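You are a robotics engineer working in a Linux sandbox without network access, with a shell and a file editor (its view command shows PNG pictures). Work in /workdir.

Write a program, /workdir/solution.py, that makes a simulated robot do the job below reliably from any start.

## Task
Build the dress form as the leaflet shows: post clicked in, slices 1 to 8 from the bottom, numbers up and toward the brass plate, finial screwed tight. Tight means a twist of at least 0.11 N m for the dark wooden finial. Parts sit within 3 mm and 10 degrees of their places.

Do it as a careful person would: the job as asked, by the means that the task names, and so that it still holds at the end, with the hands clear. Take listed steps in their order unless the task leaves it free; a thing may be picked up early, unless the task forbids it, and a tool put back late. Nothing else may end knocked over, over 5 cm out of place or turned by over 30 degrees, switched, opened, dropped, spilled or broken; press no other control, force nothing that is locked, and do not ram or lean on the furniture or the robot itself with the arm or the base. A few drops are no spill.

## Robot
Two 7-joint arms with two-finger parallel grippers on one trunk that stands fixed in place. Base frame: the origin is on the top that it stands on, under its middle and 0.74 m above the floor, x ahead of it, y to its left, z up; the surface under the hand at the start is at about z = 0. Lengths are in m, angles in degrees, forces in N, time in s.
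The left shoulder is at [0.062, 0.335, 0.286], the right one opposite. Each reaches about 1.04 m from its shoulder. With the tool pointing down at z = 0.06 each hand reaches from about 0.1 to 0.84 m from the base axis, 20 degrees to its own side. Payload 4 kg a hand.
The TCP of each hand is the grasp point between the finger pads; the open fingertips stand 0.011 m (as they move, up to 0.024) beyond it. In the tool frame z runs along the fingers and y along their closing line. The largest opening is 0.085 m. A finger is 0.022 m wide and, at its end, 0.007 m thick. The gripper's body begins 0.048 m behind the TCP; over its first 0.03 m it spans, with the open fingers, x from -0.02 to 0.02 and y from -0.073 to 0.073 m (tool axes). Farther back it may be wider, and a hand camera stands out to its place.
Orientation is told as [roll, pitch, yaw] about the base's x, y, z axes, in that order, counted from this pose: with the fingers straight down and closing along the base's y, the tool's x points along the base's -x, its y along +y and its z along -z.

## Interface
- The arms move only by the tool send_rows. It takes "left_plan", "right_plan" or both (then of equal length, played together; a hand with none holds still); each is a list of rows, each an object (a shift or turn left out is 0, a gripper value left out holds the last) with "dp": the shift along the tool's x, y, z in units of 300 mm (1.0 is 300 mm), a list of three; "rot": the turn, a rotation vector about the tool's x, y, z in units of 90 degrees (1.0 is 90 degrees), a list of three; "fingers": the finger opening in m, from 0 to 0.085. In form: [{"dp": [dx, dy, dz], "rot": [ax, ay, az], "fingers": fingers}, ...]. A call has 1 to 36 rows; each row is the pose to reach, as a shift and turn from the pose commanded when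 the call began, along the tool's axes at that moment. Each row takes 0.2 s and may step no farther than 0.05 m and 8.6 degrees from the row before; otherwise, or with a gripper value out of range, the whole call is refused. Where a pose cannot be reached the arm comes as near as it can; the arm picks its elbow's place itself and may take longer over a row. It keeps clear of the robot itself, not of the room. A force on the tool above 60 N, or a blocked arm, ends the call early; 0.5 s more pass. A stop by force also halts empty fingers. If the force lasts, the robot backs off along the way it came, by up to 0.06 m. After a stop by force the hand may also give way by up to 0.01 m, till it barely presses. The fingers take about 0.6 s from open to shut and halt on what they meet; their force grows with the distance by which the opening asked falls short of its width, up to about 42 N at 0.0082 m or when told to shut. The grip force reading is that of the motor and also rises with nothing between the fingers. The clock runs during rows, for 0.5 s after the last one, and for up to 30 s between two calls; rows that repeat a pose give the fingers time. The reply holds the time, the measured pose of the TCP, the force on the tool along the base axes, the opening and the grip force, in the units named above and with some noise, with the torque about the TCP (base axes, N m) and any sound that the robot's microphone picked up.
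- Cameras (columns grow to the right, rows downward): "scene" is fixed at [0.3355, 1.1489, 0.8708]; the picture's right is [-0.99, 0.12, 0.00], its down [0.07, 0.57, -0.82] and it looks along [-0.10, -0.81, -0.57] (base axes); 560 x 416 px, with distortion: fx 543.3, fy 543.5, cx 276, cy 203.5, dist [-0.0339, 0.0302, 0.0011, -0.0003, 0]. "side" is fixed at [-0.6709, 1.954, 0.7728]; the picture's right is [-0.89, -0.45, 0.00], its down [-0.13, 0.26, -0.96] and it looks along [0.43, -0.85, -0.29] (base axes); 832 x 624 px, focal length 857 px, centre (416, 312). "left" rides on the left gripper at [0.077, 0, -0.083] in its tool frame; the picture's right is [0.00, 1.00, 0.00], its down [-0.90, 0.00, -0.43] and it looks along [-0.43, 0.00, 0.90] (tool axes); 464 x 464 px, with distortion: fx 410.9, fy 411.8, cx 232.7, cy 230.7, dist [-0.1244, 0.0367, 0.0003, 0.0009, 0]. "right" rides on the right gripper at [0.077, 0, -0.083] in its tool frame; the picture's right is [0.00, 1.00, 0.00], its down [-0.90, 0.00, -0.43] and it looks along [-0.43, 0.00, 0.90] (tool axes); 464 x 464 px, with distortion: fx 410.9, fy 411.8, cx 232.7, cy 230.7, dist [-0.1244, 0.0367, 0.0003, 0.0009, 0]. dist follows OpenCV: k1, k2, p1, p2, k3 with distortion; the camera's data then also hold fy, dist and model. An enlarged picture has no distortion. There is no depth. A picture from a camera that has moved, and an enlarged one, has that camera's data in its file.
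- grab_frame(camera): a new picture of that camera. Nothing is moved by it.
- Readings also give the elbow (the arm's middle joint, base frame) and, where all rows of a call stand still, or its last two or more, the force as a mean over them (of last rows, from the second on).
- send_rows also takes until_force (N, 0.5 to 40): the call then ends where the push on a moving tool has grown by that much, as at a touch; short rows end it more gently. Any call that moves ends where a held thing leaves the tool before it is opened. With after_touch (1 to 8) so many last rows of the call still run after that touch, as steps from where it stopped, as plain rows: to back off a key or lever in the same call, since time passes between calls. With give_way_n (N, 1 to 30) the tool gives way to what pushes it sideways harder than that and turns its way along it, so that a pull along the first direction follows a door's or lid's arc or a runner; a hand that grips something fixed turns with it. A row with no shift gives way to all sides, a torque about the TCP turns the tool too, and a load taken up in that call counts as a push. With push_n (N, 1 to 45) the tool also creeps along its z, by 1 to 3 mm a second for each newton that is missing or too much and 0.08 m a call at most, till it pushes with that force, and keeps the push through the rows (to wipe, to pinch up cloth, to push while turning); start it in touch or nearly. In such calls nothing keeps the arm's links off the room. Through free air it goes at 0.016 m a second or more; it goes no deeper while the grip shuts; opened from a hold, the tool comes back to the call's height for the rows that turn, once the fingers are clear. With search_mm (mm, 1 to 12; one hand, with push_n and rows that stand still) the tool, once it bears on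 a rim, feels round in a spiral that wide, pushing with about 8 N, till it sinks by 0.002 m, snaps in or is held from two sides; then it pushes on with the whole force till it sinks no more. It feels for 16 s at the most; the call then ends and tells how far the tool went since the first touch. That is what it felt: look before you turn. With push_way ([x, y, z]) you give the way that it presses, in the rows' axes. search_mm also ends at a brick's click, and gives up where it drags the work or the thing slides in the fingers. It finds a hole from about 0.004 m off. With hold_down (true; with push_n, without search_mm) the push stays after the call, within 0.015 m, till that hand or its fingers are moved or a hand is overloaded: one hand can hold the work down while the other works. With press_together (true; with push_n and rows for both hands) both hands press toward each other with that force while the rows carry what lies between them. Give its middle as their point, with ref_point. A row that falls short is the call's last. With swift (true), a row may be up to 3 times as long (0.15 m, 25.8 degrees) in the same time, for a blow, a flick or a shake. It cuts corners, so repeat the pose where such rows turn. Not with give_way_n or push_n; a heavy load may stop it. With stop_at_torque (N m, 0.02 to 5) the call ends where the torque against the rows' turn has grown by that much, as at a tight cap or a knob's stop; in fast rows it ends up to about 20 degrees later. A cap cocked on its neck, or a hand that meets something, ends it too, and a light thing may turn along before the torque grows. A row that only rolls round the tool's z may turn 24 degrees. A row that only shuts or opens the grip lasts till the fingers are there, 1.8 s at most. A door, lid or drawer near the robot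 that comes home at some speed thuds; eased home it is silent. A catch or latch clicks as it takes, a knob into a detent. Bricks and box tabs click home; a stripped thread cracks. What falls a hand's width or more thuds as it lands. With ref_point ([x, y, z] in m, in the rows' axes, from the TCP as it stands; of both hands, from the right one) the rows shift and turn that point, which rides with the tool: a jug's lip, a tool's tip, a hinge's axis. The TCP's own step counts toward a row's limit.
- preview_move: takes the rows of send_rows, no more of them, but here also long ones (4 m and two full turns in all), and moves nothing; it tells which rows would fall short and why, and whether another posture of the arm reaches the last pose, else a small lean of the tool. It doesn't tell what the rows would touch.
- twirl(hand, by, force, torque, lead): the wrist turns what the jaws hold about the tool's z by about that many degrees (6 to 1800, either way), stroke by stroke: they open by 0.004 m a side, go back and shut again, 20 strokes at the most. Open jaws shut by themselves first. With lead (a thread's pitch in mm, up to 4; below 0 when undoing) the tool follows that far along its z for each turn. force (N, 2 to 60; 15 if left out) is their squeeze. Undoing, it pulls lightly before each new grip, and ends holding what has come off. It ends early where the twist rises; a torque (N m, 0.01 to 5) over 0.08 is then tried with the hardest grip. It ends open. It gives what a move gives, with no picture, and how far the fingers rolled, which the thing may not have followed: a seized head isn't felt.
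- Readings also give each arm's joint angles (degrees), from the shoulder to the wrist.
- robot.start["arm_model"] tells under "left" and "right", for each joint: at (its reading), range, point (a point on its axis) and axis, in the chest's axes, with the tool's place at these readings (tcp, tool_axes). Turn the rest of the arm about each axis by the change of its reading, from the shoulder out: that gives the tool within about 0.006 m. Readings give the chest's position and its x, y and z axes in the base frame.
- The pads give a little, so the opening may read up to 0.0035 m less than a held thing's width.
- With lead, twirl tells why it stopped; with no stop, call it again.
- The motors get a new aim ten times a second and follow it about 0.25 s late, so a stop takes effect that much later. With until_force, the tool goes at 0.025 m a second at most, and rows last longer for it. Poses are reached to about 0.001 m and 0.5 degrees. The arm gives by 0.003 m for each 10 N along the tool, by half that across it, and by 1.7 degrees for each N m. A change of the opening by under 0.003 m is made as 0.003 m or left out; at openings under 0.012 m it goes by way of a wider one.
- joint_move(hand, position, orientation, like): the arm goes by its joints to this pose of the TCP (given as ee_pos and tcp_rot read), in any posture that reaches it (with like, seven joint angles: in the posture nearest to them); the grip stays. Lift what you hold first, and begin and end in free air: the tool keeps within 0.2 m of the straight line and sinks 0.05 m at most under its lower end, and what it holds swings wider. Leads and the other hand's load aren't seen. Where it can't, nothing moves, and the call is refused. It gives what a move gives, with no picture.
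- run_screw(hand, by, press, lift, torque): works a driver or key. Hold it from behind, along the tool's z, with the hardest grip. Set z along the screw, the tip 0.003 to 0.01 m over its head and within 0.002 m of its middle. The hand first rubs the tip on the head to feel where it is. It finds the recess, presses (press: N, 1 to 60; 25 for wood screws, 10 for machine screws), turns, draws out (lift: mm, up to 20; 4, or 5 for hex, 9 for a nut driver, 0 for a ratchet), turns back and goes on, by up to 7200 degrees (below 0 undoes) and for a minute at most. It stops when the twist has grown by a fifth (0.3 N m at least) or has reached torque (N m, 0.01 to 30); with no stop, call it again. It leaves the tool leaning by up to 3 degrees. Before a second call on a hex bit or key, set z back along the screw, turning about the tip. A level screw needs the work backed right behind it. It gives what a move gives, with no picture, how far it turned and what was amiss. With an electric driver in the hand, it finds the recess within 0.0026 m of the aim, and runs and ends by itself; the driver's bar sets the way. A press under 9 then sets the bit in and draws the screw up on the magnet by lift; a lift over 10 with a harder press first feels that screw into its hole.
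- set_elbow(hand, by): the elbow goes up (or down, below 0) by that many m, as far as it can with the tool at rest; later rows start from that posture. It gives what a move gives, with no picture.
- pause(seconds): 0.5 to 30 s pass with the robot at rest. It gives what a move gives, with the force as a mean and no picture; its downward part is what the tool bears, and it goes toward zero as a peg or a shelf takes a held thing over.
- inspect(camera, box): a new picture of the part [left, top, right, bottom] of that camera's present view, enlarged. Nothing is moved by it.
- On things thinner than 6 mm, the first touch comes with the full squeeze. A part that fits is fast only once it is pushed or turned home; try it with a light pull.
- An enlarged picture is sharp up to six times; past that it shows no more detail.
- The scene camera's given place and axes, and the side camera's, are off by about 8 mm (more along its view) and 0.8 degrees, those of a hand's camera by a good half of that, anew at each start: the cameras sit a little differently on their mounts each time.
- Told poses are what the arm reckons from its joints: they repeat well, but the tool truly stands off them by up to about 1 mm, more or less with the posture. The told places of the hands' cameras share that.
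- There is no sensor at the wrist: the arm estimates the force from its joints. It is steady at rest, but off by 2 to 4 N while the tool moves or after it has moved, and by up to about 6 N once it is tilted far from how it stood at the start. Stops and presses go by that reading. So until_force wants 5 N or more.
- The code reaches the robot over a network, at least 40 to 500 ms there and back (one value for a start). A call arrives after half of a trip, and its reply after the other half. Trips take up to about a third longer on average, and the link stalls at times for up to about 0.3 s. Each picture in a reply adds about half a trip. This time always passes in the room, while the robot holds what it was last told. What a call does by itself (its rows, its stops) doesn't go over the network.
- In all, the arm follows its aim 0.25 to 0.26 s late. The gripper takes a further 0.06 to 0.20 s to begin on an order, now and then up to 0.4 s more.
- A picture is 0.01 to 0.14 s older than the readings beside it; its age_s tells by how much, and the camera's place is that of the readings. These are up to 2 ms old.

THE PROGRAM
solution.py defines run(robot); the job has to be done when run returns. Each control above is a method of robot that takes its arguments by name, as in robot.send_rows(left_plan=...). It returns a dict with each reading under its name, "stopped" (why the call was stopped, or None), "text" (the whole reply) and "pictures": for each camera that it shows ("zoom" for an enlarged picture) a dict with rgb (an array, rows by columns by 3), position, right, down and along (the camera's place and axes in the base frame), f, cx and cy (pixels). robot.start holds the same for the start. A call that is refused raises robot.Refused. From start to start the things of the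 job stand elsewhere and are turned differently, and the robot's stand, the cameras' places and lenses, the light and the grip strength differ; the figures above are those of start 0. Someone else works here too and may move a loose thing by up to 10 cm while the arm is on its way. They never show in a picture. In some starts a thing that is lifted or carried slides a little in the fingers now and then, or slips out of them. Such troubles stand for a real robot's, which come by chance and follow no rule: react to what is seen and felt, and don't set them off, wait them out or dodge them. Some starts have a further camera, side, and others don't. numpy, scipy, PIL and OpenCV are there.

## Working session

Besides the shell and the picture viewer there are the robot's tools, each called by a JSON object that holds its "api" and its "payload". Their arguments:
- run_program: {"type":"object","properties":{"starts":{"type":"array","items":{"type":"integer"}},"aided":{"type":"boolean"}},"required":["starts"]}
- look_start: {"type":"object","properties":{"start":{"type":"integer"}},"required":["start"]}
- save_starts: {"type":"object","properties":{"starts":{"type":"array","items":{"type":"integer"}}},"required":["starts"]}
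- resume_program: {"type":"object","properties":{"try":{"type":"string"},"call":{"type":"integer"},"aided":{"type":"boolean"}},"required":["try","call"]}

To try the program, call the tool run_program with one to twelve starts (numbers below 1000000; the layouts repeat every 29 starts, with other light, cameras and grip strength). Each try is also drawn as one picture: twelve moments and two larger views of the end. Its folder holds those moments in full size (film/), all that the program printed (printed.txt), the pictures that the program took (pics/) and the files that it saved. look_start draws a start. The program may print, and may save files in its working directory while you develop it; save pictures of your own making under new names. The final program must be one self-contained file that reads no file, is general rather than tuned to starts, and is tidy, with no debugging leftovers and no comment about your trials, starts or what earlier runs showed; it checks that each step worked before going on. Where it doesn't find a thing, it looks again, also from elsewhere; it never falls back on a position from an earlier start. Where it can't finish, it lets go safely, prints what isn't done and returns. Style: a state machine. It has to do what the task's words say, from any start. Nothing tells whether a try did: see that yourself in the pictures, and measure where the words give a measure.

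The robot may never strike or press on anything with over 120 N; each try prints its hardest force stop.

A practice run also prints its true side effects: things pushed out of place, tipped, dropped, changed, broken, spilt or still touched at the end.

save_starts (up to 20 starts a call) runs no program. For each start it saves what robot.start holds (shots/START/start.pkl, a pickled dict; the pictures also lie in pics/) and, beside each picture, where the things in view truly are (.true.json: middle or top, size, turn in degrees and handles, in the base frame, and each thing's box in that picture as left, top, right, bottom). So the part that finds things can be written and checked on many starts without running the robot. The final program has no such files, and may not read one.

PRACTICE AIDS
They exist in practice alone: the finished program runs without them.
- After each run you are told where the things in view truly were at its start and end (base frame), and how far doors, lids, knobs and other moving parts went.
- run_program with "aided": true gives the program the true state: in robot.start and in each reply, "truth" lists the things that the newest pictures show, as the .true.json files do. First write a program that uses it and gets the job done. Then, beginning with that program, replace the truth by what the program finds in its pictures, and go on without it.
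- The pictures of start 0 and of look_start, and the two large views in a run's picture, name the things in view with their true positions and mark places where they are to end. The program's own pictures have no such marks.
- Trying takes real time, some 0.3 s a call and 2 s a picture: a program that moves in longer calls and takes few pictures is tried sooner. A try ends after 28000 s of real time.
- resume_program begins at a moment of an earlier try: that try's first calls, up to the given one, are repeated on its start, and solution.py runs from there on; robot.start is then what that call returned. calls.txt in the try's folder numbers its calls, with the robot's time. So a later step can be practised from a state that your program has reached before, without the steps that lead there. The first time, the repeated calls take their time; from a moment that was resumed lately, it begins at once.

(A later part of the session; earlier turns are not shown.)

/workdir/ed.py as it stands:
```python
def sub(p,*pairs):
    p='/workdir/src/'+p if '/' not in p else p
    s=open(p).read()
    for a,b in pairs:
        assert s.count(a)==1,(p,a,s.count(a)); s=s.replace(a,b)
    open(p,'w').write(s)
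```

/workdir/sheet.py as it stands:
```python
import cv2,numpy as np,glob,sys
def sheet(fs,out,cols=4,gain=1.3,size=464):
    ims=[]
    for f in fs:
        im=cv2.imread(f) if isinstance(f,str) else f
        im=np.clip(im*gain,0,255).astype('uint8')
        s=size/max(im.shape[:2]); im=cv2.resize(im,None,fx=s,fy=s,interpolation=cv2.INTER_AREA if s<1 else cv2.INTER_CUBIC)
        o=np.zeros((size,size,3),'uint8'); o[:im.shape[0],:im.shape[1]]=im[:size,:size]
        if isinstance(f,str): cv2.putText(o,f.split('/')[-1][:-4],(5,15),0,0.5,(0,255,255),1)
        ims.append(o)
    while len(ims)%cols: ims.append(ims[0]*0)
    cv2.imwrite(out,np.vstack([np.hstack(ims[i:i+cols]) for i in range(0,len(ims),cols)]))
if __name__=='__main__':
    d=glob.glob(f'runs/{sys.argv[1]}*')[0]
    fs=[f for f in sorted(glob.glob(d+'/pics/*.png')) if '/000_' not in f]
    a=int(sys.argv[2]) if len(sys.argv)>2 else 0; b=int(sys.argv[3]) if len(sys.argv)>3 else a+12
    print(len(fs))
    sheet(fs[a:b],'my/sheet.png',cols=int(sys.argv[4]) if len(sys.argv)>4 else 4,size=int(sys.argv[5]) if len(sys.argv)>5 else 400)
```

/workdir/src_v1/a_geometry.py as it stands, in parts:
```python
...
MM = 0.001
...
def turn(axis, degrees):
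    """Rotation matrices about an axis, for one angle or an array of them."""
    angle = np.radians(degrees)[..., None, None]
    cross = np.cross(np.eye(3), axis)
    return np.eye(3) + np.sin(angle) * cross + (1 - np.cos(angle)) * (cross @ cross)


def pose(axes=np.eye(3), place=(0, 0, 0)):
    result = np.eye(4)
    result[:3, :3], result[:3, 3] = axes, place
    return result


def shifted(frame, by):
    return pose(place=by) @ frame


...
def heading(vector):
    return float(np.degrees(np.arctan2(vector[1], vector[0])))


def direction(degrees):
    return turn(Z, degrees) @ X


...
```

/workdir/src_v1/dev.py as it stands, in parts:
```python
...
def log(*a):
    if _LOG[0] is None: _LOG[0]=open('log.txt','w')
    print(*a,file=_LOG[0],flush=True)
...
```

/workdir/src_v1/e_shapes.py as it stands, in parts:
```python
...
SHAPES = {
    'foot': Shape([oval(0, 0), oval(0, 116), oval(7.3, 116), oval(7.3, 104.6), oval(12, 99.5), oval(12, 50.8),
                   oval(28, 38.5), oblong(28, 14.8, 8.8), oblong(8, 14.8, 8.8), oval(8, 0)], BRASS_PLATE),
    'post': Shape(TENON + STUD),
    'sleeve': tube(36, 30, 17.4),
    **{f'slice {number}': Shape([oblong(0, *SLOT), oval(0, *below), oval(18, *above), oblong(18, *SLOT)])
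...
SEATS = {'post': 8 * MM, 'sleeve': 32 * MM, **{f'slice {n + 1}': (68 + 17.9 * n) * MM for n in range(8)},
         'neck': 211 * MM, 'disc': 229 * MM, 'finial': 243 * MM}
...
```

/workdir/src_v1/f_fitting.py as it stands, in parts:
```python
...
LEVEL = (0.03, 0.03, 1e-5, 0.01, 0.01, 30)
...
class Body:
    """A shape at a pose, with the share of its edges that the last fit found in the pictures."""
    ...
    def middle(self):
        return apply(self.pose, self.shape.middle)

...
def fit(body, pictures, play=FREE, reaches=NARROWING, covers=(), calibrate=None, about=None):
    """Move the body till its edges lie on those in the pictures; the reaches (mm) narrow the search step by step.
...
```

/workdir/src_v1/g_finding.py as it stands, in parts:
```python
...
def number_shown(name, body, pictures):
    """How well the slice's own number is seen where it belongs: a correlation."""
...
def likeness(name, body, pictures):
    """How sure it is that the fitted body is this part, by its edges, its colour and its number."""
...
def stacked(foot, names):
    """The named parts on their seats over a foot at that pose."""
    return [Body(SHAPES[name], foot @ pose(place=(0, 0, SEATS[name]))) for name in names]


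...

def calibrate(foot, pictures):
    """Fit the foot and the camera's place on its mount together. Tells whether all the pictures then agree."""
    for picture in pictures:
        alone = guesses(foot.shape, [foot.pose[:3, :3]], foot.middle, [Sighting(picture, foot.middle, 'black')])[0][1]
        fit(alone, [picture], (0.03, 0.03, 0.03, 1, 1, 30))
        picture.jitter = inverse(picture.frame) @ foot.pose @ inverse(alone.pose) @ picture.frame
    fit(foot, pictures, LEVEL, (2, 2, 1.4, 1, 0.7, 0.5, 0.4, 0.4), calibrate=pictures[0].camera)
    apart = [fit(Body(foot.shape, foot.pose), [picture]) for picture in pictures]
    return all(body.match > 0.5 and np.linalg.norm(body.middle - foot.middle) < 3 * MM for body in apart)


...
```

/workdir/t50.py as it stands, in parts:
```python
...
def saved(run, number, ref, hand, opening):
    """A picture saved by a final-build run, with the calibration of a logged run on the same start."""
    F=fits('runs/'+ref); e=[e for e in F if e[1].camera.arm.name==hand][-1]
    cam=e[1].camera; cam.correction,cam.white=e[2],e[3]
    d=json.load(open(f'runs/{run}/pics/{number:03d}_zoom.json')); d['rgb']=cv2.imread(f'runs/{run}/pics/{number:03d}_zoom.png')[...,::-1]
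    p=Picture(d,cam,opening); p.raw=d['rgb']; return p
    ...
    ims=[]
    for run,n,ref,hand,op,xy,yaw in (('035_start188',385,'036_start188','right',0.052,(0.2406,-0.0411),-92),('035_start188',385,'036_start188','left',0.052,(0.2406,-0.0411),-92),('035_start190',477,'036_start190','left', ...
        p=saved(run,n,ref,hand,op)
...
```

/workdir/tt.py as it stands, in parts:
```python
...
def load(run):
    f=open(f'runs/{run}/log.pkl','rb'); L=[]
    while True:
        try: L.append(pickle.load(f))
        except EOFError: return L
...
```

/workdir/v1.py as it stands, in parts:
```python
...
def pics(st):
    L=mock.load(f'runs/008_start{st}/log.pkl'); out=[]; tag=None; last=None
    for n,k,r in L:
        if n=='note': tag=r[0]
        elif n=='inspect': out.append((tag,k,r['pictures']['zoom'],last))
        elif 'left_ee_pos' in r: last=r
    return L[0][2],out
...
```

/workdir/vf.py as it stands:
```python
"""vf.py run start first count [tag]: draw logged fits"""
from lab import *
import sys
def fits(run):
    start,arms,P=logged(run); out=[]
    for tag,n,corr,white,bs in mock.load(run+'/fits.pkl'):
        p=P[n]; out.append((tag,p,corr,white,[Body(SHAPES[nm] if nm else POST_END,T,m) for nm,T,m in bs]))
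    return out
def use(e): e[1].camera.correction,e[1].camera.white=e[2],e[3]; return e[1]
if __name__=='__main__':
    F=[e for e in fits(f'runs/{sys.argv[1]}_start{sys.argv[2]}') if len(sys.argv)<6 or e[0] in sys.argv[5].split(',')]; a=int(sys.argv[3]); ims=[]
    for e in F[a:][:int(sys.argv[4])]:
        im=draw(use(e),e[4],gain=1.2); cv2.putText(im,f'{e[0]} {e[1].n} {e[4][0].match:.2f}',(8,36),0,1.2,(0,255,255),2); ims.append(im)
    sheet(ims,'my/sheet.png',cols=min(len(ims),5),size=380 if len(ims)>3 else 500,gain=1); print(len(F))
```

View /workdir/my/sheet.png

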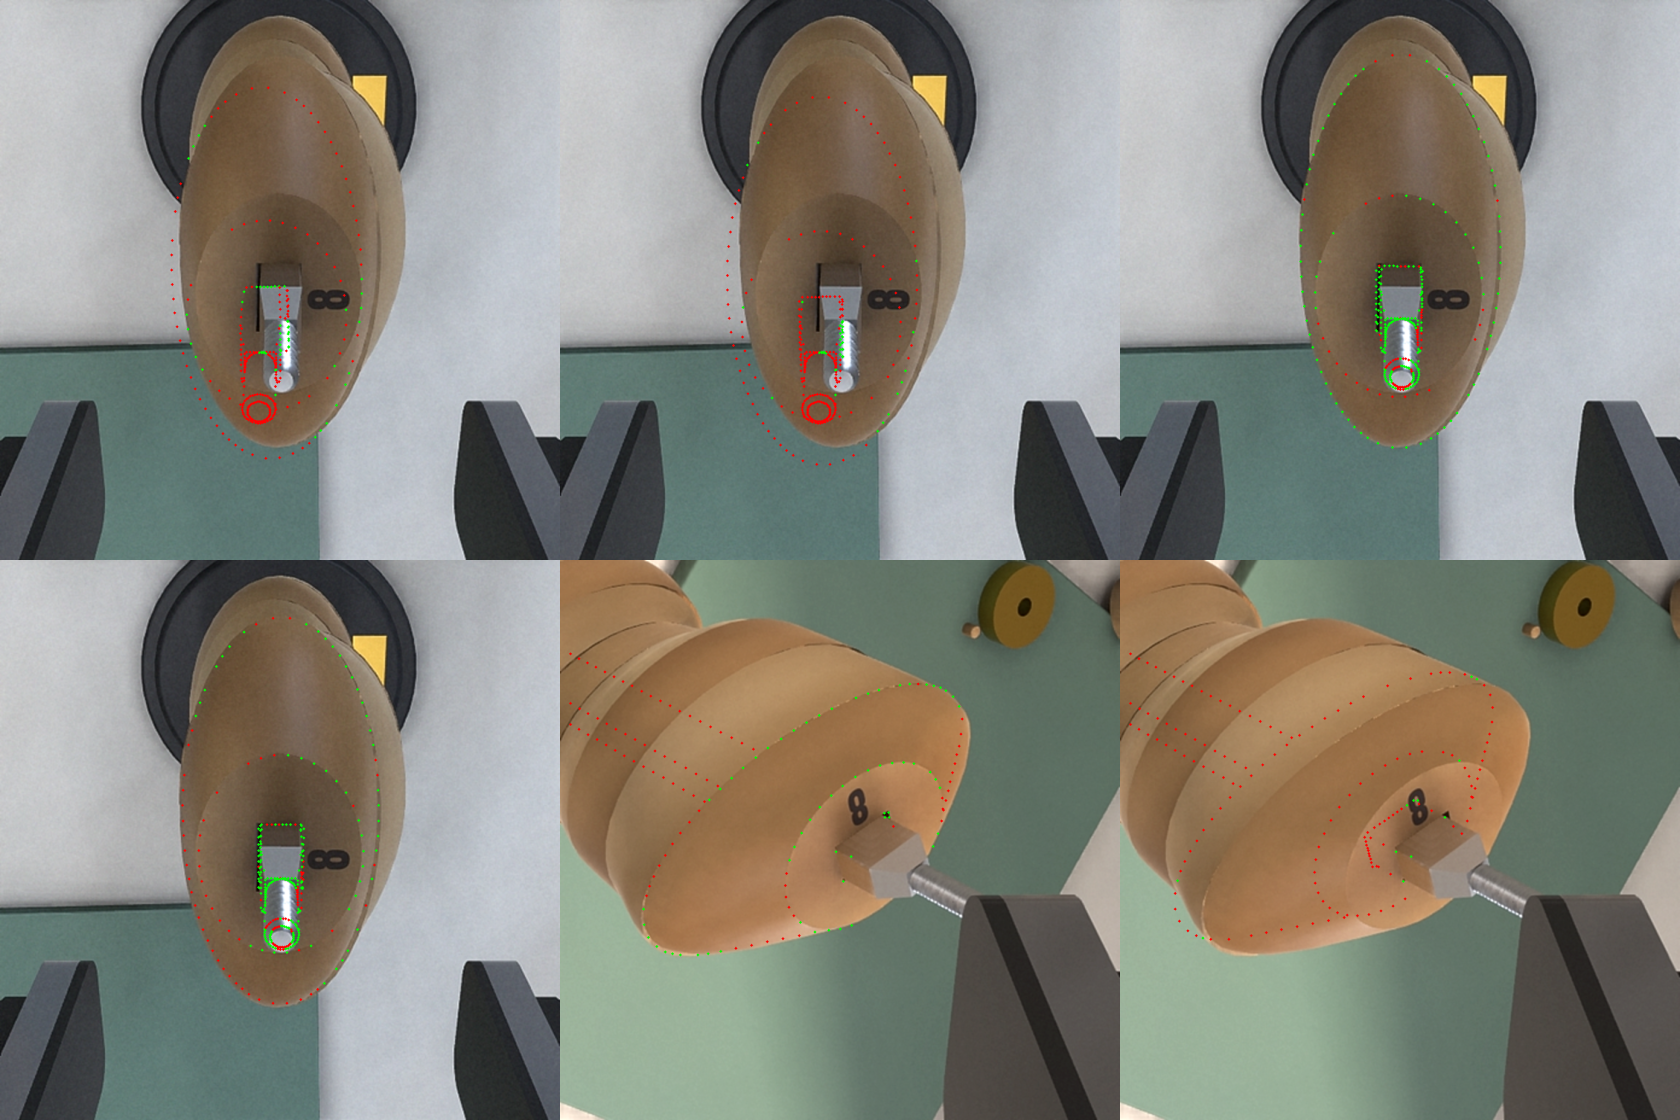

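```bash
cd /workdir && cat > t51.py <<'E'
from t50 import *
for hand in ('left','right'):
    p=saved('035_start190',476,'036_start190',hand,0.052); q=saved('035_start190',477,'036_start190',hand,0.052)
    foot=pose(turn(Z,145),(0.3525,-0.132,0)); built=list(SEATS)[:9]
    f=fit(Body(SHAPES['foot'],foot),[p],LEVEL,covers=stacked(foot,built))
    print(hand,'foot',f.match,f.pose[:3,3],heading(f.pose[:3,0]))
    for ft in (foot,f.pose):
        ex=Body(SHAPES['slice 8'],ft@pose(place=(0,0,SEATS['slice 8'])))
        b=fit(Body(ex.shape,ex.pose),[q],(0.005,0.005,0.003,2,2,10),covers=[Body(SHAPES['foot'],ft)]+stacked(ft,built))
        print('  ',round(b.match,2),(b.middle-ex.middle)*1000,'num',round(number_shown('slice 8',b,[q]),2),'like',round(likeness('slice 8',b,[q]),2))
E
python3 t51.py; grep -h "^cal" runs/036_start190/log.txt; sed -n 226,268p runs/036_start190/log.txt | cut -c1-260; grep -c REFUSED runs/0{19,25,36}*/log.txt | tr '\n' ' '; grep -h REFUSED runs/0{19,25,36}*/log.txt | sort | uniq -c
```

```text
left foot 0.3501720692596916 [ 0.3518 -0.1356  0.    ] 142.65543885736966
   0.49 [ 0.6536 -2.8234  6.7101] num 0.24 like 0.22
   0.52 [1.4771 0.2498 6.2219] num 0.41 like 0.32
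right foot 0.6992769183191777 [ 0.3519 -0.1332 -0.    ] 146.27346557133953
   0.53 [0.3338 0.3619 1.6111] num 0.46 like 0.35
   0.51 [0.9902 1.5509 1.5843] num 0.5 like 0.36
cal right [-0.0023  0.0022 -0.004 ] [-0.043   0.328   0.0546] [ 0.3531 -0.1325 -0.    ]
cal left [ 0.0032  0.0035 -0.006 ] [-0.2056  0.2852  0.0099] [ 0.3535 -0.1324  0.    ]
STATE search slice 1 167
   168 joint r 383.6 [0.1935, -0.4134, 0.4391] [0.1, 25.9, 150.1] F [-0.8, -1.1, 0.1] w 0.0742 0.0 q [-43, -40, 0, 109, -5, 85, 12] dq 2 
   169 inspect r [0, 0, 464, 464] pic 71
   170 inspect r [159, 244, 260, 345] pic 72
   171 joint r 387.1 [0.3622, -0.3661, 0.3586] [-2.4, -2.4, -150.3] F [-0.5, -1.4, 1.0] w 0.0742 0.1 q [-10, 1, -3, 95, 0, 86, 37] dq 3 
   172 inspect r [0, 0, 464, 464] pic 73
   173 inspect r [108, 194, 217, 302] pic 74
STATE choose slice 1 173
PLAN slice 1 left lean 5 cost 231 rest [0.501  0.3305 0.    ] [-0.3937  1.     19.9087] 0.074
STATE approach slice 1 173
   174 send_ l 394.7 [0.34, 0.4001, 0.6603] [0.0, 54.8, 179.8] F [-1.5, -0.3, 1.6] w 0.0745 0.0 q [-68, -26, 0, 82, -49, 94, 51]  
   175 joint r 397.7 [0.3393, -0.5103, 0.66] [0.3, 54.9, -179.6] F [0.3, 0.7, 1.0] w 0.0742 0.2 q [-47, -15, 20, 77, -43, 90, 56] dq 2 
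TROUBLE slice 1 no clear way for the left arm
STATE recover slice 1 175
STATE choose slice 1 175
PLAN slice 1 left lean 10 cost 377 rest [0.501  0.3305 0.    ] [-0.7843  1.     20.6607] 0.074
STATE approach slice 1 175
   176 send_ l 404.5 [0.34, 0.4001, 0.6603] [0.0, 54.8, 179.8] F [-1.3, -0.3, 1.5] w 0.0745 0.1 q [-68, -26, 0, 82, -49, 94, 51]  
TROUBLE slice 1 no clear way for the left arm
STATE recover slice 1 176
STATE choose slice 1 176
PLAN slice 1 left lean 5 cost 514 rest [0.501  0.3305 0.    ] [-0.3937  1.     19.9087] 0.074
STATE approach slice 1 176
   177 send_ l 411.2 [0.34, 0.4001, 0.6603] [0.0, 54.8, 179.8] F [-1.2, -0.2, 1.6] w 0.0745 0.1 q [-68, -26, 0, 82, -49, 94, 51]  
TROUBLE slice 1 no clear way for the left arm
STATE recover slice 1 177
STATE choose slice 1 177
PLAN slice 1 left lean -15 cost 632 rest [0.501  0.3305 0.    ] [-1.169   1.     21.2668] 0.074
STATE approach slice 1 177
   178 send_ l 417.9 [0.34, 0.4001, 0.6603] [0.0, 54.8, 179.8] F [-1.3, -0.3, 1.5] w 0.0745 0.0 q [-68, -26, 0, 82, -49, 94, 51]  
   179 joint l 422.0 [0.5832, 0.14, 0.5025] [33.0, 7.6, -176.3] F [-2.2, -0.4, -0.5] w 0.0745 0.0 q [2, 25, -1, 47, -31, 94, -10] dq 1 
   180 joint l 424.5 [0.4957, -0.1733, 0.3172] [20.3, -11.8, 178.2] F [-0.7, 1.9, -0.6] w 0.0745 0.1 q [38, 51, 0, 29, -22, 95, -42] dq 1 
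   181 joint l 426.9 [0.1757, -0.3658, 0.0907] [0.1, -14.8, 177.4] F [0.2, 0.1, 0.5] w 0.0745 0.1 q [74, 77, 3, 9, -17, 97, -72] dq 3 
   182 inspect l [92, 67, 352, 326] pic 75
look 0.85 [ 0.2968 -0.1552  0.    ] [ 0.      0.     -0.0758] tilt 0
STATE take slice 1 182
   183 send_ l 428.4 [0.1724, -0.3647, 0.06] [0.0, -15.0, 177.4] F [0.0, 1.3, -0.7] w 0.0745 0.0 q [74, 77, 3, 16, -17, 91, -71]  
   184 send_ l 430.6 [0.1665, -0.365, 0.0209] [0.1, -14.9, 177.4] F [0.7, 0.1, 1.2] w 0.0745 0.0 q [75, 78, 2, 20, -17, 85, -70] {'until_force': 7.0} 
   185 send_ l 432.4 [0.1668, -0.3653, 0.0226] [0.2, -14.9, 177.4] F [0.7, 2.2, 3.5] w 0.0576 49.6 q [75, 78, 2, 20, -17, 85, -70]  
   186 send_ l 434.6 [0.1672, -0.3652, 0.0917] [0.0, -15.2, 177.5] F [-0.4, 1.3, -1.6] w 0.0576 49.6 q [75, 76, 2, 11, -17, 96, -73]  
STATE put_down slice 1 186
   REFUSED joint_move it found no way there; nothing moved
   187 joint l 437.0 [0.3511, -0.3173, 0.1853] [4.8, 0.0, 170.0] F [-1.1, 0.2, -0.7] w 0.0576 49.6 q [65, 62, 3, 24, -5, 89, -53] dq 0 
runs/019_start154/log.txt:0 runs/019_start155/log.txt:0 runs/019_start156/log.txt:0 runs/019_start157/log.txt:1 runs/019_start158/log.txt:0 runs/019_start159/log.txt:0 runs/019_start160/log.txt:2 runs/019_start161/log.txt:2 runs/019_start162/log.txt:2 runs/019_start163/log.txt:1 runs/025_start164/log.txt:1 runs/025_start165/log.txt:1 runs/025_start166/log.txt:0 runs/025_start167/log.txt:0 runs/025_start168/log.txt:0 runs/025_start169/log.txt:3 runs/025_start170/log.txt:1 runs/025_start171/log.txt:0 runs/025_start172/log.txt:0 runs/025_start173/log.txt:0 runs/036_start175/log.txt:1 runs/036_start188/log.txt:0 runs/036_start190/log.txt:5      20    REFUSED joint_move it found no way there; nothing moved
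```

```bash
cd /workdir && cat > t52.py <<'E'
from lab import *
import re, glob, sys
from multiprocessing import Pool
def one(run):
    L=mock.load(run+'/log.pkl'); pics=[]; last=None
    for n,k,r in L:
        if n=='inspect': pics.append((r['pictures']['zoom'],last,r.get('t'),k['camera']))
        elif 'left_ee_pos' in r: last=r
    out=[]; lines=open(run+'/log.txt').read().split('\n')
    for i,l in enumerate(lines):
        if l.startswith('SEATED slice') or l.startswith('SEATED neck') or l.startswith('SEATED sleeve'):
            z,last,t,h=pics[int(lines[i-1].split()[-1])]
            v=[float(x) for x in re.findall(r'\[([^]]*)\]',l)[0].split()]
            out.append((run[5:],l[7:14],z.get('age_s'),(t or np.nan)-last['t'],*v))
    return out
if __name__=='__main__':
    runs=sorted(glob.glob('runs/019_*')+glob.glob('runs/025_*')+glob.glob('runs/036_*'))
    R=sum(Pool(4).map(one,runs),[])
    A=np.array([[np.nan if x is None else x for x in r[2:]] for r in R],float); print(A[:5]); 
    print('z err pct',np.percentile(A[:,4],[0,5,50,95,100]),'xy',np.percentile(np.hypot(A[:,2],A[:,3]),[50,95,100]))
    for run in runs:
        a=A[[r[0]==run[5:] for r in R]]; print(run, 'age',a[:,0].round(2),'z',a[:,4].round(1))
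E
python3 t52.py; nproc; for s in 188 190; do grep -B1 insp runs/035_start$s/calls.txt | sed -n 1,12p | tr '\n' ';'; echo; done
```

```text
[[ 0.035      nan  0.258  -0.0431  0.6035]
 [ 0.028      nan -0.1764 -0.5567  1.5766]
 [ 0.025      nan -0.3366  0.5103  1.0208]
 [ 0.021      nan -0.0398  0.5938  0.8011]
 [ 0.016      nan  0.214  -0.3625  0.8166]]
z err pct [-0.4657  0.373   1.1161  2.2547  3.94  ] xy [0.5664 1.558  3.4308]
runs/019_start154 age [0.04 0.03 0.02 0.02 0.02 0.02 0.02 0.04 0.04 0.04] z [0.6 1.6 1.  0.8 0.8 1.1 1.3 0.7 2.2 1.9]
runs/019_start155 age [0.03 0.04 0.04 0.04 0.03 0.02 0.04 0.04 0.04 0.04] z [1.  0.9 1.  0.9 1.2 1.  2.  1.1 1.5 1.7]
runs/019_start156 age [0.03] z [0.5]
runs/019_start157 age [0.05 0.03 0.05] z [1.3 0.8 1.3]
runs/019_start158 age [0.11 0.11 0.1  0.11 0.11 0.12 0.12 0.1  0.12 0.1 ] z [0.5 0.7 0.5 0.7 0.7 1.6 1.6 0.9 0.7 2.1]
runs/019_start159 age [0.05 0.02 0.04 0.02 0.03 0.03 0.02 0.03 0.04 0.03] z [1.9 0.9 0.8 1.2 1.  1.  1.7 1.3 1.5 1.3]
runs/019_start160 age [0.13 0.1  0.12 0.12 0.12 0.14 0.11 0.12 0.13 0.13] z [0.3 1.  0.2 0.2 0.3 0.9 1.5 1.3 2.3 2. ]
runs/019_start161 age [0.04 0.03 0.02 0.05 0.03 0.05 0.03 0.05 0.05 0.03] z [0.7 0.5 1.1 1.3 2.1 0.9 1.4 0.9 2.5 2. ]
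runs/019_start162 age [0.04 0.04 0.04 0.02 0.02 0.03 0.03 0.05 0.03 0.02] z [0.2 0.9 1.1 0.8 0.8 1.3 1.6 1.4 2.6 1.8]
runs/019_start163 age [0.04 0.02 0.04 0.02 0.03 0.04 0.03 0.02 0.04] z [0.4 0.5 0.9 1.  1.5 0.9 1.6 2.6 2.4]
runs/025_start164 age [0.11 0.11 0.09 0.12 0.11 0.1  0.11 0.11 0.12 0.1 ] z [0.7 1.1 0.5 0.3 0.4 1.  0.9 2.2 1.6 2.4]
runs/025_start165 age [0.04 0.03 0.03 0.04 0.03 0.03 0.04 0.05 0.04 0.03] z [0.6 0.7 0.9 0.5 1.1 0.8 1.4 1.4 3.2 1.8]
runs/025_start166 age [0.02 0.04 0.03 0.05 0.02 0.03 0.04 0.04 0.05 0.05] z [1.  1.2 1.1 1.1 1.3 1.3 1.6 1.1 1.8 1.7]
runs/025_start167 age [0.03 0.04 0.06 0.03 0.03 0.04 0.04 0.03 0.03 0.05] z [0.3 0.5 0.6 0.6 1.2 1.  1.4 1.2 1.9 2. ]
runs/025_start168 age [0.02 0.03 0.02 0.04 0.02 0.04 0.04 0.04 0.04 0.02] z [0.8 1.  1.3 1.  1.  0.9 0.8 1.7 3.2 2.1]
runs/025_start169 age [0.02 0.01 0.03 0.02 0.04 0.02 0.04 0.02 0.03 0.04] z [0.9 0.9 1.1 0.8 1.  1.2 1.4 1.4 1.7 1.9]
runs/025_start170 age [0.03 0.05 0.02 0.02 0.02 0.04 0.03 0.04 0.03 0.04] z [1.  1.3 1.5 1.3 1.5 1.5 1.9 2.  2.5 2.1]
runs/025_start171 age [0.1  0.09 0.12 0.1  0.11 0.12 0.11 0.09 0.09 0.11] z [0.5 0.7 0.5 0.9 0.5 1.  1.1 1.5 2.2 2. ]
runs/025_start172 age [0.04 0.03 0.02 0.03 0.03 0.02 0.04 0.04 0.04 0.02] z [0.5 0.7 1.2 1.  1.  1.1 1.6 1.4 3.9 1.7]
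runs/025_start173 age [0.04 0.02 0.05 0.05 0.03 0.04 0.02 0.04 0.02 0.04] z [-0.2 -0.5 -0.3  0.5  0.8  0.2  0.7  0.7  1.8  1.4]
runs/036_start175 age [0.04 0.03 0.04 0.04 0.04 0.02 0.04 0.05 0.03 0.02] z [0.7 0.9 1.1 1.1 1.4 1.6 2.  1.4 2.8 1.9]
runs/036_start188 age [0.11 0.13 0.12 0.14 0.13 0.11 0.1  0.12 0.1  0.14] z [1.4 0.9 1.  1.1 0.8 1.1 1.6 1.1 1.6 1.4]
runs/036_start190 age [0.05 0.04 0.04 0.02 0.04 0.05 0.02 0.03 0.03 0.05] z [1.  0.5 1.3 0.5 1.5 1.1 1.2 0.7 1.9 1.7]
2
2 10.2 s joint_move;3 10.3 s inspect;4 10.7 s inspect;5 15.3 s joint_move;6 15.5 s inspect;7 19.5 s joint_move;8 19.6 s inspect;9 26.0 s joint_move;10 26.1 s inspect;--;13 34.4 s joint_move;14 34.6 s inspect;
2 11.4 s joint_move;3 11.5 s inspect;4 11.8 s inspect;5 14.3 s joint_move;6 14.4 s inspect;7 19.9 s joint_move;8 20.0 s inspect;--;10 27.7 s joint_move;11 27.8 s inspect;--;15 40.7 s joint_move;
```

```bash
cd /workdir && cat > t53.py <<'E'
from lab import *
from vf import fits, use
import glob, pickle
from multiprocessing import Pool
names=list(SEATS)
def one(run):
    F=fits(run); out=[]; rng=np.random.default_rng(0)
    for e in F:
        if e[0]!='seated': continue
        b=e[4][0]; name=next(n for n,s in SHAPES.items() if s is b.shape)
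        if name=='finial' or b.match<0.5: continue
        p=use(e); k=names.index(name)
        yaw=heading(b.pose[:3,0]) if name.startswith('slice') else None
        if yaw is None:
            yaw=next((heading(x[4][0].pose[:3,0]) for x in F if x[0]=='seated' and x[4][0].shape is SHAPES['slice 1']),None)
            if yaw is None: continue
        xy=b.pose[:2,3] if name!='post' else b.middle[:2]
        for kind,test in (('pos',name),('neg',names[k+1])):
            if test=='post': continue
            foot=pose(turn(Z,yaw+rng.normal()*1.5),(*(xy+rng.normal(size=2)*1.2*MM),0))
            form=[Body(SHAPES['foot'],foot)]+stacked(foot,names[:names.index(test)])
            ex=Body(SHAPES[test],foot@pose(place=(0,0,SEATS[test])))
            q=fit(Body(ex.shape,ex.pose),[p],(0.005,0.005,0.005,2,2,10),covers=form)
            d=(q.middle-ex.middle)*1000
            out.append((run[5:],p.n,kind,test,q.match,np.hypot(*d[:2]),d[2],number_shown(test,q,[p]) if test.startswith('slice') else 1,likeness(test,q,[p])))
    return out
if __name__=='__main__':
    runs=sorted(glob.glob('runs/019_*')+glob.glob('runs/025_*')+glob.glob('runs/036_*'))
    R=sum(Pool(2).map(one,runs),[]); pickle.dump(R,open('my/seated.pkl','wb'))
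    for n in names[1:]:
        for kind in ('pos','neg'):
            A=np.array([r[4:] for r in R if r[2]==kind and r[3]==n])
            if len(A): print(f'{n:8s} {kind} {len(A)}', ' | '.join(f'{lab} '+' '.join(f'{v:5.2f}' for v in np.percentile(A[:,i],[0,50,100])) for i,lab in enumerate(('match','xy','z','num','like'))))
E
time python3 t53.py
```

```text
sleeve   pos 22 match  0.86  0.89  0.93 | xy  0.64  0.78  0.99 | z -0.19  0.69  1.87 | num  1.00  1.00  1.00 | like  0.86  0.89  0.93
sleeve   neg 22 match  0.08  0.22  0.39 | xy  0.41  1.62  6.59 | z -2.94 -1.14  2.27 | num  1.00  1.00  1.00 | like  0.04  0.11  0.20
slice 1  pos 22 match  0.74  0.84  0.86 | xy  0.69  0.74  0.80 | z -0.47  0.86  1.57 | num  0.17  0.64  0.92 | like  0.30  0.71  0.82
slice 1  neg 22 match  0.06  0.19  0.61 | xy  0.09  1.37  3.80 | z -3.22 -0.59  4.30 | num  0.00  0.00  0.05 | like  0.01  0.02  0.06
slice 2  pos 22 match  0.73  0.79  0.81 | xy  0.54  0.74  0.86 | z -0.27  0.99  1.52 | num  0.41  0.67  0.87 | like  0.45  0.67  0.81
slice 2  neg 22 match  0.22  0.37  0.48 | xy  0.31  1.42  3.55 | z -6.87 -0.61  1.42 | num  0.00  0.01  0.21 | like  0.05  0.08  0.18
slice 3  pos 21 match  0.68  0.75  0.79 | xy  0.82  0.89  0.99 | z  0.20  0.90  1.33 | num  0.28  0.59  0.79 | like  0.35  0.61  0.74
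slice 3  neg 22 match  0.14  0.33  0.50 | xy  0.52  1.36  4.74 | z -4.08 -0.60  1.58 | num  0.00  0.00  0.15 | like  0.03  0.07  0.10
slice 4  pos 21 match  0.72  0.79  0.83 | xy  0.49  0.61  0.84 | z  0.36  1.00  2.07 | num  0.12  0.57  0.91 | like  0.23  0.62  0.83
slice 4  neg 21 match  0.14  0.29  0.50 | xy  0.25  1.33  3.94 | z -4.26 -0.63  2.98 | num  0.00  0.00  0.33 | like  0.03  0.07  0.16
slice 5  pos 21 match  0.77  0.83  0.88 | xy  0.40  0.47  0.94 | z  0.17  1.07  1.58 | num  0.36  0.64  0.92 | like  0.44  0.70  0.88
slice 5  neg 21 match  0.17  0.28  0.41 | xy  0.05  2.16  4.96 | z -3.26 -0.61  4.36 | num  0.00  0.00  0.32 | like  0.03  0.06  0.13
slice 6  pos 21 match  0.73  0.81  0.86 | xy  1.52  2.32  2.54 | z  0.66  1.51  2.13 | num  0.22  0.62  0.88 | like  0.33  0.66  0.85
slice 6  neg 21 match  0.21  0.34  0.50 | xy  0.11  1.41  3.14 | z -5.30 -0.66  2.21 | num  0.00  0.00  0.11 | like  0.04  0.07  0.16
slice 7  pos 20 match  0.68  0.73  0.78 | xy  1.59  2.91  3.06 | z  0.76  1.39  2.46 | num  0.26  0.88  0.92 | like  0.32  0.70  0.78
slice 7  neg 21 match  0.23  0.39  0.47 | xy  0.28  1.34  2.99 | z -3.84  0.59  1.67 | num  0.00  0.02  0.28 | like  0.05  0.09  0.17
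slice 8  pos 21 match  0.60  0.67  0.79 | xy  0.60  0.85  2.95 | z  1.00  2.20  3.92 | num  0.57  0.70  0.80 | like  0.48  0.60  0.75
slice 8  neg 20 match  0.22  0.47  0.58 | xy  0.81  1.75  4.95 | z -3.45  0.40  4.48 | num  0.00  0.00  0.13 | like  0.04  0.10  0.18
neck     pos 21 match  0.74  0.81  0.86 | xy  0.82  1.65  1.70 | z  1.21  1.89  2.41 | num  1.00  1.00  1.00 | like  0.74  0.81  0.86
neck     neg 21 match  0.14  0.24  0.39 | xy  0.54  1.24  3.59 | z -4.61  0.22  3.73 | num  1.00  1.00  1.00 | like  0.14  0.24  0.39
disc     pos 21 match  0.82  0.86  0.92 | xy  0.48  0.51  1.64 | z  0.87  1.65  2.32 | num  1.00  1.00  1.00 | like  0.55  0.86  0.92
disc     neg 21 match  0.16  0.33  0.43 | xy  0.22  1.74  3.82 | z -9.16 -3.60  9.22 | num  1.00  1.00  1.00 | like  0.08  0.16  0.21
finial   neg 21 match  0.10  0.18  0.90 | xy  0.68  3.20  4.98 | z -7.88  0.59  3.26 | num  1.00  1.00  1.00 | like  0.05  0.09  0.46
real	0m48.031s
user	1m29.822s
sys	0m3.814s
```

```bash
cd /workdir && python3 - <<'E'
from ed import sub
sub('g_finding.py',
('''def calibrate(foot, pictures):
''','''def find_seated(name, frame, picture, covers):
    """The part fitted from that pose on the form, and how sure it is that it is there: (likeness, body)."""
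    body = fit(Body(SHAPES[name], frame), [picture], (0.005, 0.005, 0.005, 2, 2, 10), covers=covers)
    if name == 'post':
        return body.match, body
    shifts = [0 * X, *0.8 * MM * direction(np.arange(0, 360, 45))]
    return max(likeness(name, Body(body.shape, shifted(body.pose, s), body.match), [picture]) for s in shifts), body


def calibrate(foot, pictures):
'''))
E
cat > t54.py <<'E'
from lab import *
from vf import fits, use
import glob, pickle
from multiprocessing import Pool
names=list(SEATS)
def one(run):
    F=fits(run); out=[]; rng=np.random.default_rng(int(run[-3:]))
    for e in F:
        if e[0] not in('seated','check'): continue
        b=e[4][0]; name=next(n for n,s in SHAPES.items() if s is b.shape)
        p=use(e); k=names.index(name)
        yaw=next((heading(x[4][0].pose[:3,0]) for x in F if x[0]=='seated' and x[4][0].shape is SHAPES['slice 1']),None)
        if yaw is None: continue
        xy=b.pose[:2,3] if name!='post' else b.middle[:2]
        for kind,test in (('pos',name),('neg',(names+[None])[k+1])):
            if test in('post',None) or (e[0]=='check' and kind=='neg'): continue
            foot=pose(turn(Z,yaw+rng.normal()*1.5),(*(xy+rng.normal(size=2)*1.5*MM),0))
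            form=[Body(SHAPES['foot'],foot)]+stacked(foot,names[:names.index(test)])
            ex=Body(SHAPES[test],foot@pose(place=(0,0,SEATS[test])))
            s,q=find_seated(test,ex.pose,p,form)
            out.append((run[5:],p.n,kind if e[0]=='seated' else 'chk',test,s,q.match,np.linalg.norm(q.middle-ex.middle)*1000))
    return out
if __name__=='__main__':
    runs=sorted(glob.glob('runs/018_*')+glob.glob('runs/019_*')+glob.glob('runs/025_*')+glob.glob('runs/036_*'))
    R=sum(Pool(2).map(one,runs),[]); pickle.dump(R,open('my/seated.pkl','wb'))
    for n in names[1:]:
        for kind in ('pos','neg','chk'):
            A=np.array([r[4:] for r in R if r[2]==kind and r[3]==n])
            if len(A): s=np.sort(A[:,0]).round(2); print(f'{n:8s} {kind} {len(A)}', s[:4] if kind=='pos' else s[-4:], 'med',np.median(s),'dist max',A[:,2].max().round(1))
    print([r for r in R if (r[2]=='pos' and r[4]<0.55) or (r[2]!='pos' and r[4]>0.4)])
    from t50 import saved
    for run,n,ref,hand,xy,yaw,name in (('035_start188',385,'036_start188','left',(0.2406,-0.0411),-92,'slice 8'),('035_start190',477,'036_start190','right',(0.3525,-0.132),145,'slice 8'),('035_start190',442,'036_start190','right',(0.3525,-0.132),145,'slice 8'),('035_start190',442,'036_start190','right',(0.3525,-0.132),145,'slice 7')):
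        p=saved(run,n,ref,hand,0.052); foot=pose(turn(Z,yaw),(*xy,0))
        s,q=find_seated(name,foot@pose(place=(0,0,SEATS[name])),p,[Body(SHAPES['foot'],foot)]+stacked(foot,names[:names.index(name)])); print(run,n,name,round(s,2),round(q.match,2))
E
time python3 t54.py
```

```text
sleeve   pos 30 [0.59 0.85 0.85 0.86] med 0.885 dist max 5.0
sleeve   neg 30 [0.18 0.18 0.18 0.23] med 0.125 dist max 4.6
slice 1  pos 30 [0.53 0.75 0.77 0.8 ] med 0.83 dist max 4.0
slice 1  neg 30 [0.05 0.06 0.06 0.07] med 0.025 dist max 5.4
slice 2  pos 30 [0.65 0.71 0.72 0.72] med 0.775 dist max 4.0
slice 2  neg 30 [0.12 0.12 0.15 0.21] med 0.08 dist max 9.3
slice 3  pos 29 [0.59 0.62 0.64 0.69] med 0.75 dist max 3.5
slice 3  neg 30 [0.1  0.1  0.13 0.26] med 0.08 dist max 3.9
slice 4  pos 29 [0.47 0.53 0.61 0.71] med 0.78 dist max 4.4
slice 4  neg 29 [0.13 0.15 0.16 0.2 ] med 0.06 dist max 7.1
slice 5  pos 29 [0.59 0.65 0.75 0.76] med 0.81 dist max 4.6
slice 5  neg 29 [0.12 0.14 0.14 0.15] med 0.06 dist max 7.0
slice 6  pos 29 [0.7  0.7  0.73 0.73] med 0.8 dist max 4.2
slice 6  neg 29 [0.09 0.12 0.16 0.17] med 0.08 dist max 5.2
slice 7  pos 28 [0.33 0.37 0.66 0.67] med 0.745 dist max 4.1
slice 7  neg 29 [0.13 0.13 0.14 0.14] med 0.09 dist max 4.7
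slice 7  chk 1 [0.74] med 0.74 dist max 2.0
slice 8  pos 29 [0.47 0.51 0.52 0.53] med 0.6 dist max 5.1
slice 8  neg 28 [0.14 0.2  0.21 0.23] med 0.09 dist max 6.8
slice 8  chk 1 [0.66] med 0.66 dist max 1.2
neck     pos 29 [0.33 0.74 0.74 0.76] med 0.8 dist max 5.1
neck     neg 29 [0.31 0.33 0.36 0.39] med 0.25 dist max 7.0
disc     pos 29 [0.32 0.54 0.77 0.78] med 0.85 dist max 4.1
disc     neg 29 [0.21 0.22 0.22 0.25] med 0.17 dist max 11.7
finial   pos 89 [0.25 0.3  0.33 0.39] med 0.78 dist max 8.1
finial   neg 29 [0.42 0.44 0.46 0.47] med 0.09 dist max 10.6
[('018_start146', 128, 'pos', 'slice 8', np.float64(0.4721477688704223), np.float64(0.5531594700778941), np.float64(3.212197730281794)), ('018_start148', 133, 'neg', 'finial', np.float64(0.4195404484624013), np.float64(0.8260082971837244), np.float64(10.57532664531134)), ('018_start149', 156, 'pos', 'finial', np.float64(0.25328357214377334), np.float64(0.25328357214377334), np.float64(2.8925009486883053)), ('018_start150', 109, 'pos', 'slice 7', np.float64(0.3281105967928665), np.float64(0.7563819260162254), np.float64(2.5573560737058476)), ('018_start151', 136, 'pos', 'neck', np.float64(0.32924107938779845), np.float64(0.32924107938779845), np.float64(5.069863617003269)), ('018_start152', 123, 'neg', 'finial', np.float64(0.41845188680956724), np.float64(0.8361692093407763), np.float64(9.526241148751431)), ('019_start159', 130, 'pos', 'slice 8', np.float64(0.5352835806042991), np.float64(0.6057990570605937), np.float64(2.258545028473979)), ('019_start160', 113, 'pos', 'slice 7', np.float64(0.3720053041852811), np.float64(0.7060927591870824), np.float64(2.698444667549429)), ('019_start162', 115, 'pos', 'slice 8', np.float64(0.5141033192738682), np.float64(0.5889468105034209), np.float64(2.8725581794662225)), ('019_start162',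 128, 'neg', 'finial', np.float64(0.4683091336369413), np.float64(0.9042745223584109), np.float64(6.685898954730258)), ('019_start162', 138, 'pos', 'finial', np.float64(0.3911642210017038), np.float64(0.3911642210017038), np.float64(7.824218338430449)), ('019_start163', 66, 'pos', 'slice 1', np.float64(0.531485041244581), np.float64(0.8169282269457825), np.float64(1.0399634090307108)), ('019_start163', 87, 'pos', 'slice 4', np.float64(0.47455443261650126), np.float64(0.7483184433953362), np.float64(2.7271501661836464)), ('019_start163', 110, 'chk', 'slice 7', np.float64(0.7351747840671364), np.float64(0.7351747840671364), np.float64(2.022190683129441)), ('019_start163', 128, 'pos', 'slice 8', np.float64(0.5452843483729825), np.float64(0.6178632261202321), np.float64(2.7515930561287973)), ('025_start164', 134, 'pos', 'disc', np.float64(0.3172960522312918), np.float64(0.3172960522312918), np.float64(3.782071375232719)), ('025_start164', 142, 'pos', 'finial', np.float64(0.3316983971380401), np.float64(0.3316983971380401), np.float64(1.7424358877107389)), ('025_start165', 115, 'pos', 'slice 8', np.float64(0.5283505446813177), np.float64(0.6146436530448623), np.float64(3.808491445588721)), ('025_start166', 106, 'pos', 'slice 4', np.float64(0.5338870459441791), np.float64(0.719799821156099), np.float64(2.276202124315413)), ('025_start167', 116, 'pos', 'slice 8', np.float64(0.5226559886712158), np.float64(0.6186211203998379), np.float64(2.7263416043543223)), ('025_start172', 114, 'chk', 'slice 8', np.float64(0.662452313177011), np.float64(0.662452313177011), np.float64(1.1987166656137171)), ('025_start172', 126, 'neg', 'finial', np.float64(0.4560156018829933), np.float64(0.9011727389395685), np.float64(7.669084595785823)), ('025_start172', 135, 'pos', 'finial', np.float64(0.2971748056836175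), np.float64(0.2971748056836175), np.float64(3.7931942267464844)), ('025_start173', 122, 'pos', 'slice 8', np.float64(0.5259583910821749), np.float64(0.6321317778779597), np.float64(2.4935013903665486)), ('025_start173', 136, 'pos', 'disc', np.float64(0.5402418441818582), np.float64(0.859127112729687), np.float64(3.2315425652925285)), ('025_start173', 136, 'neg', 'finial', np.float64(0.435812781816298), np.float64(0.8596259209063707), np.float64(8.691393535397761))]
035_start188 385 slice 8 0.68 0.69
035_start190 477 slice 8 0.49 0.51
035_start190 442 slice 8 0.06 0.27
035_start190 442 slice 7 0.83 0.83
real	1m10.983s
user	2m7.940s
sys	0m6.618s
```

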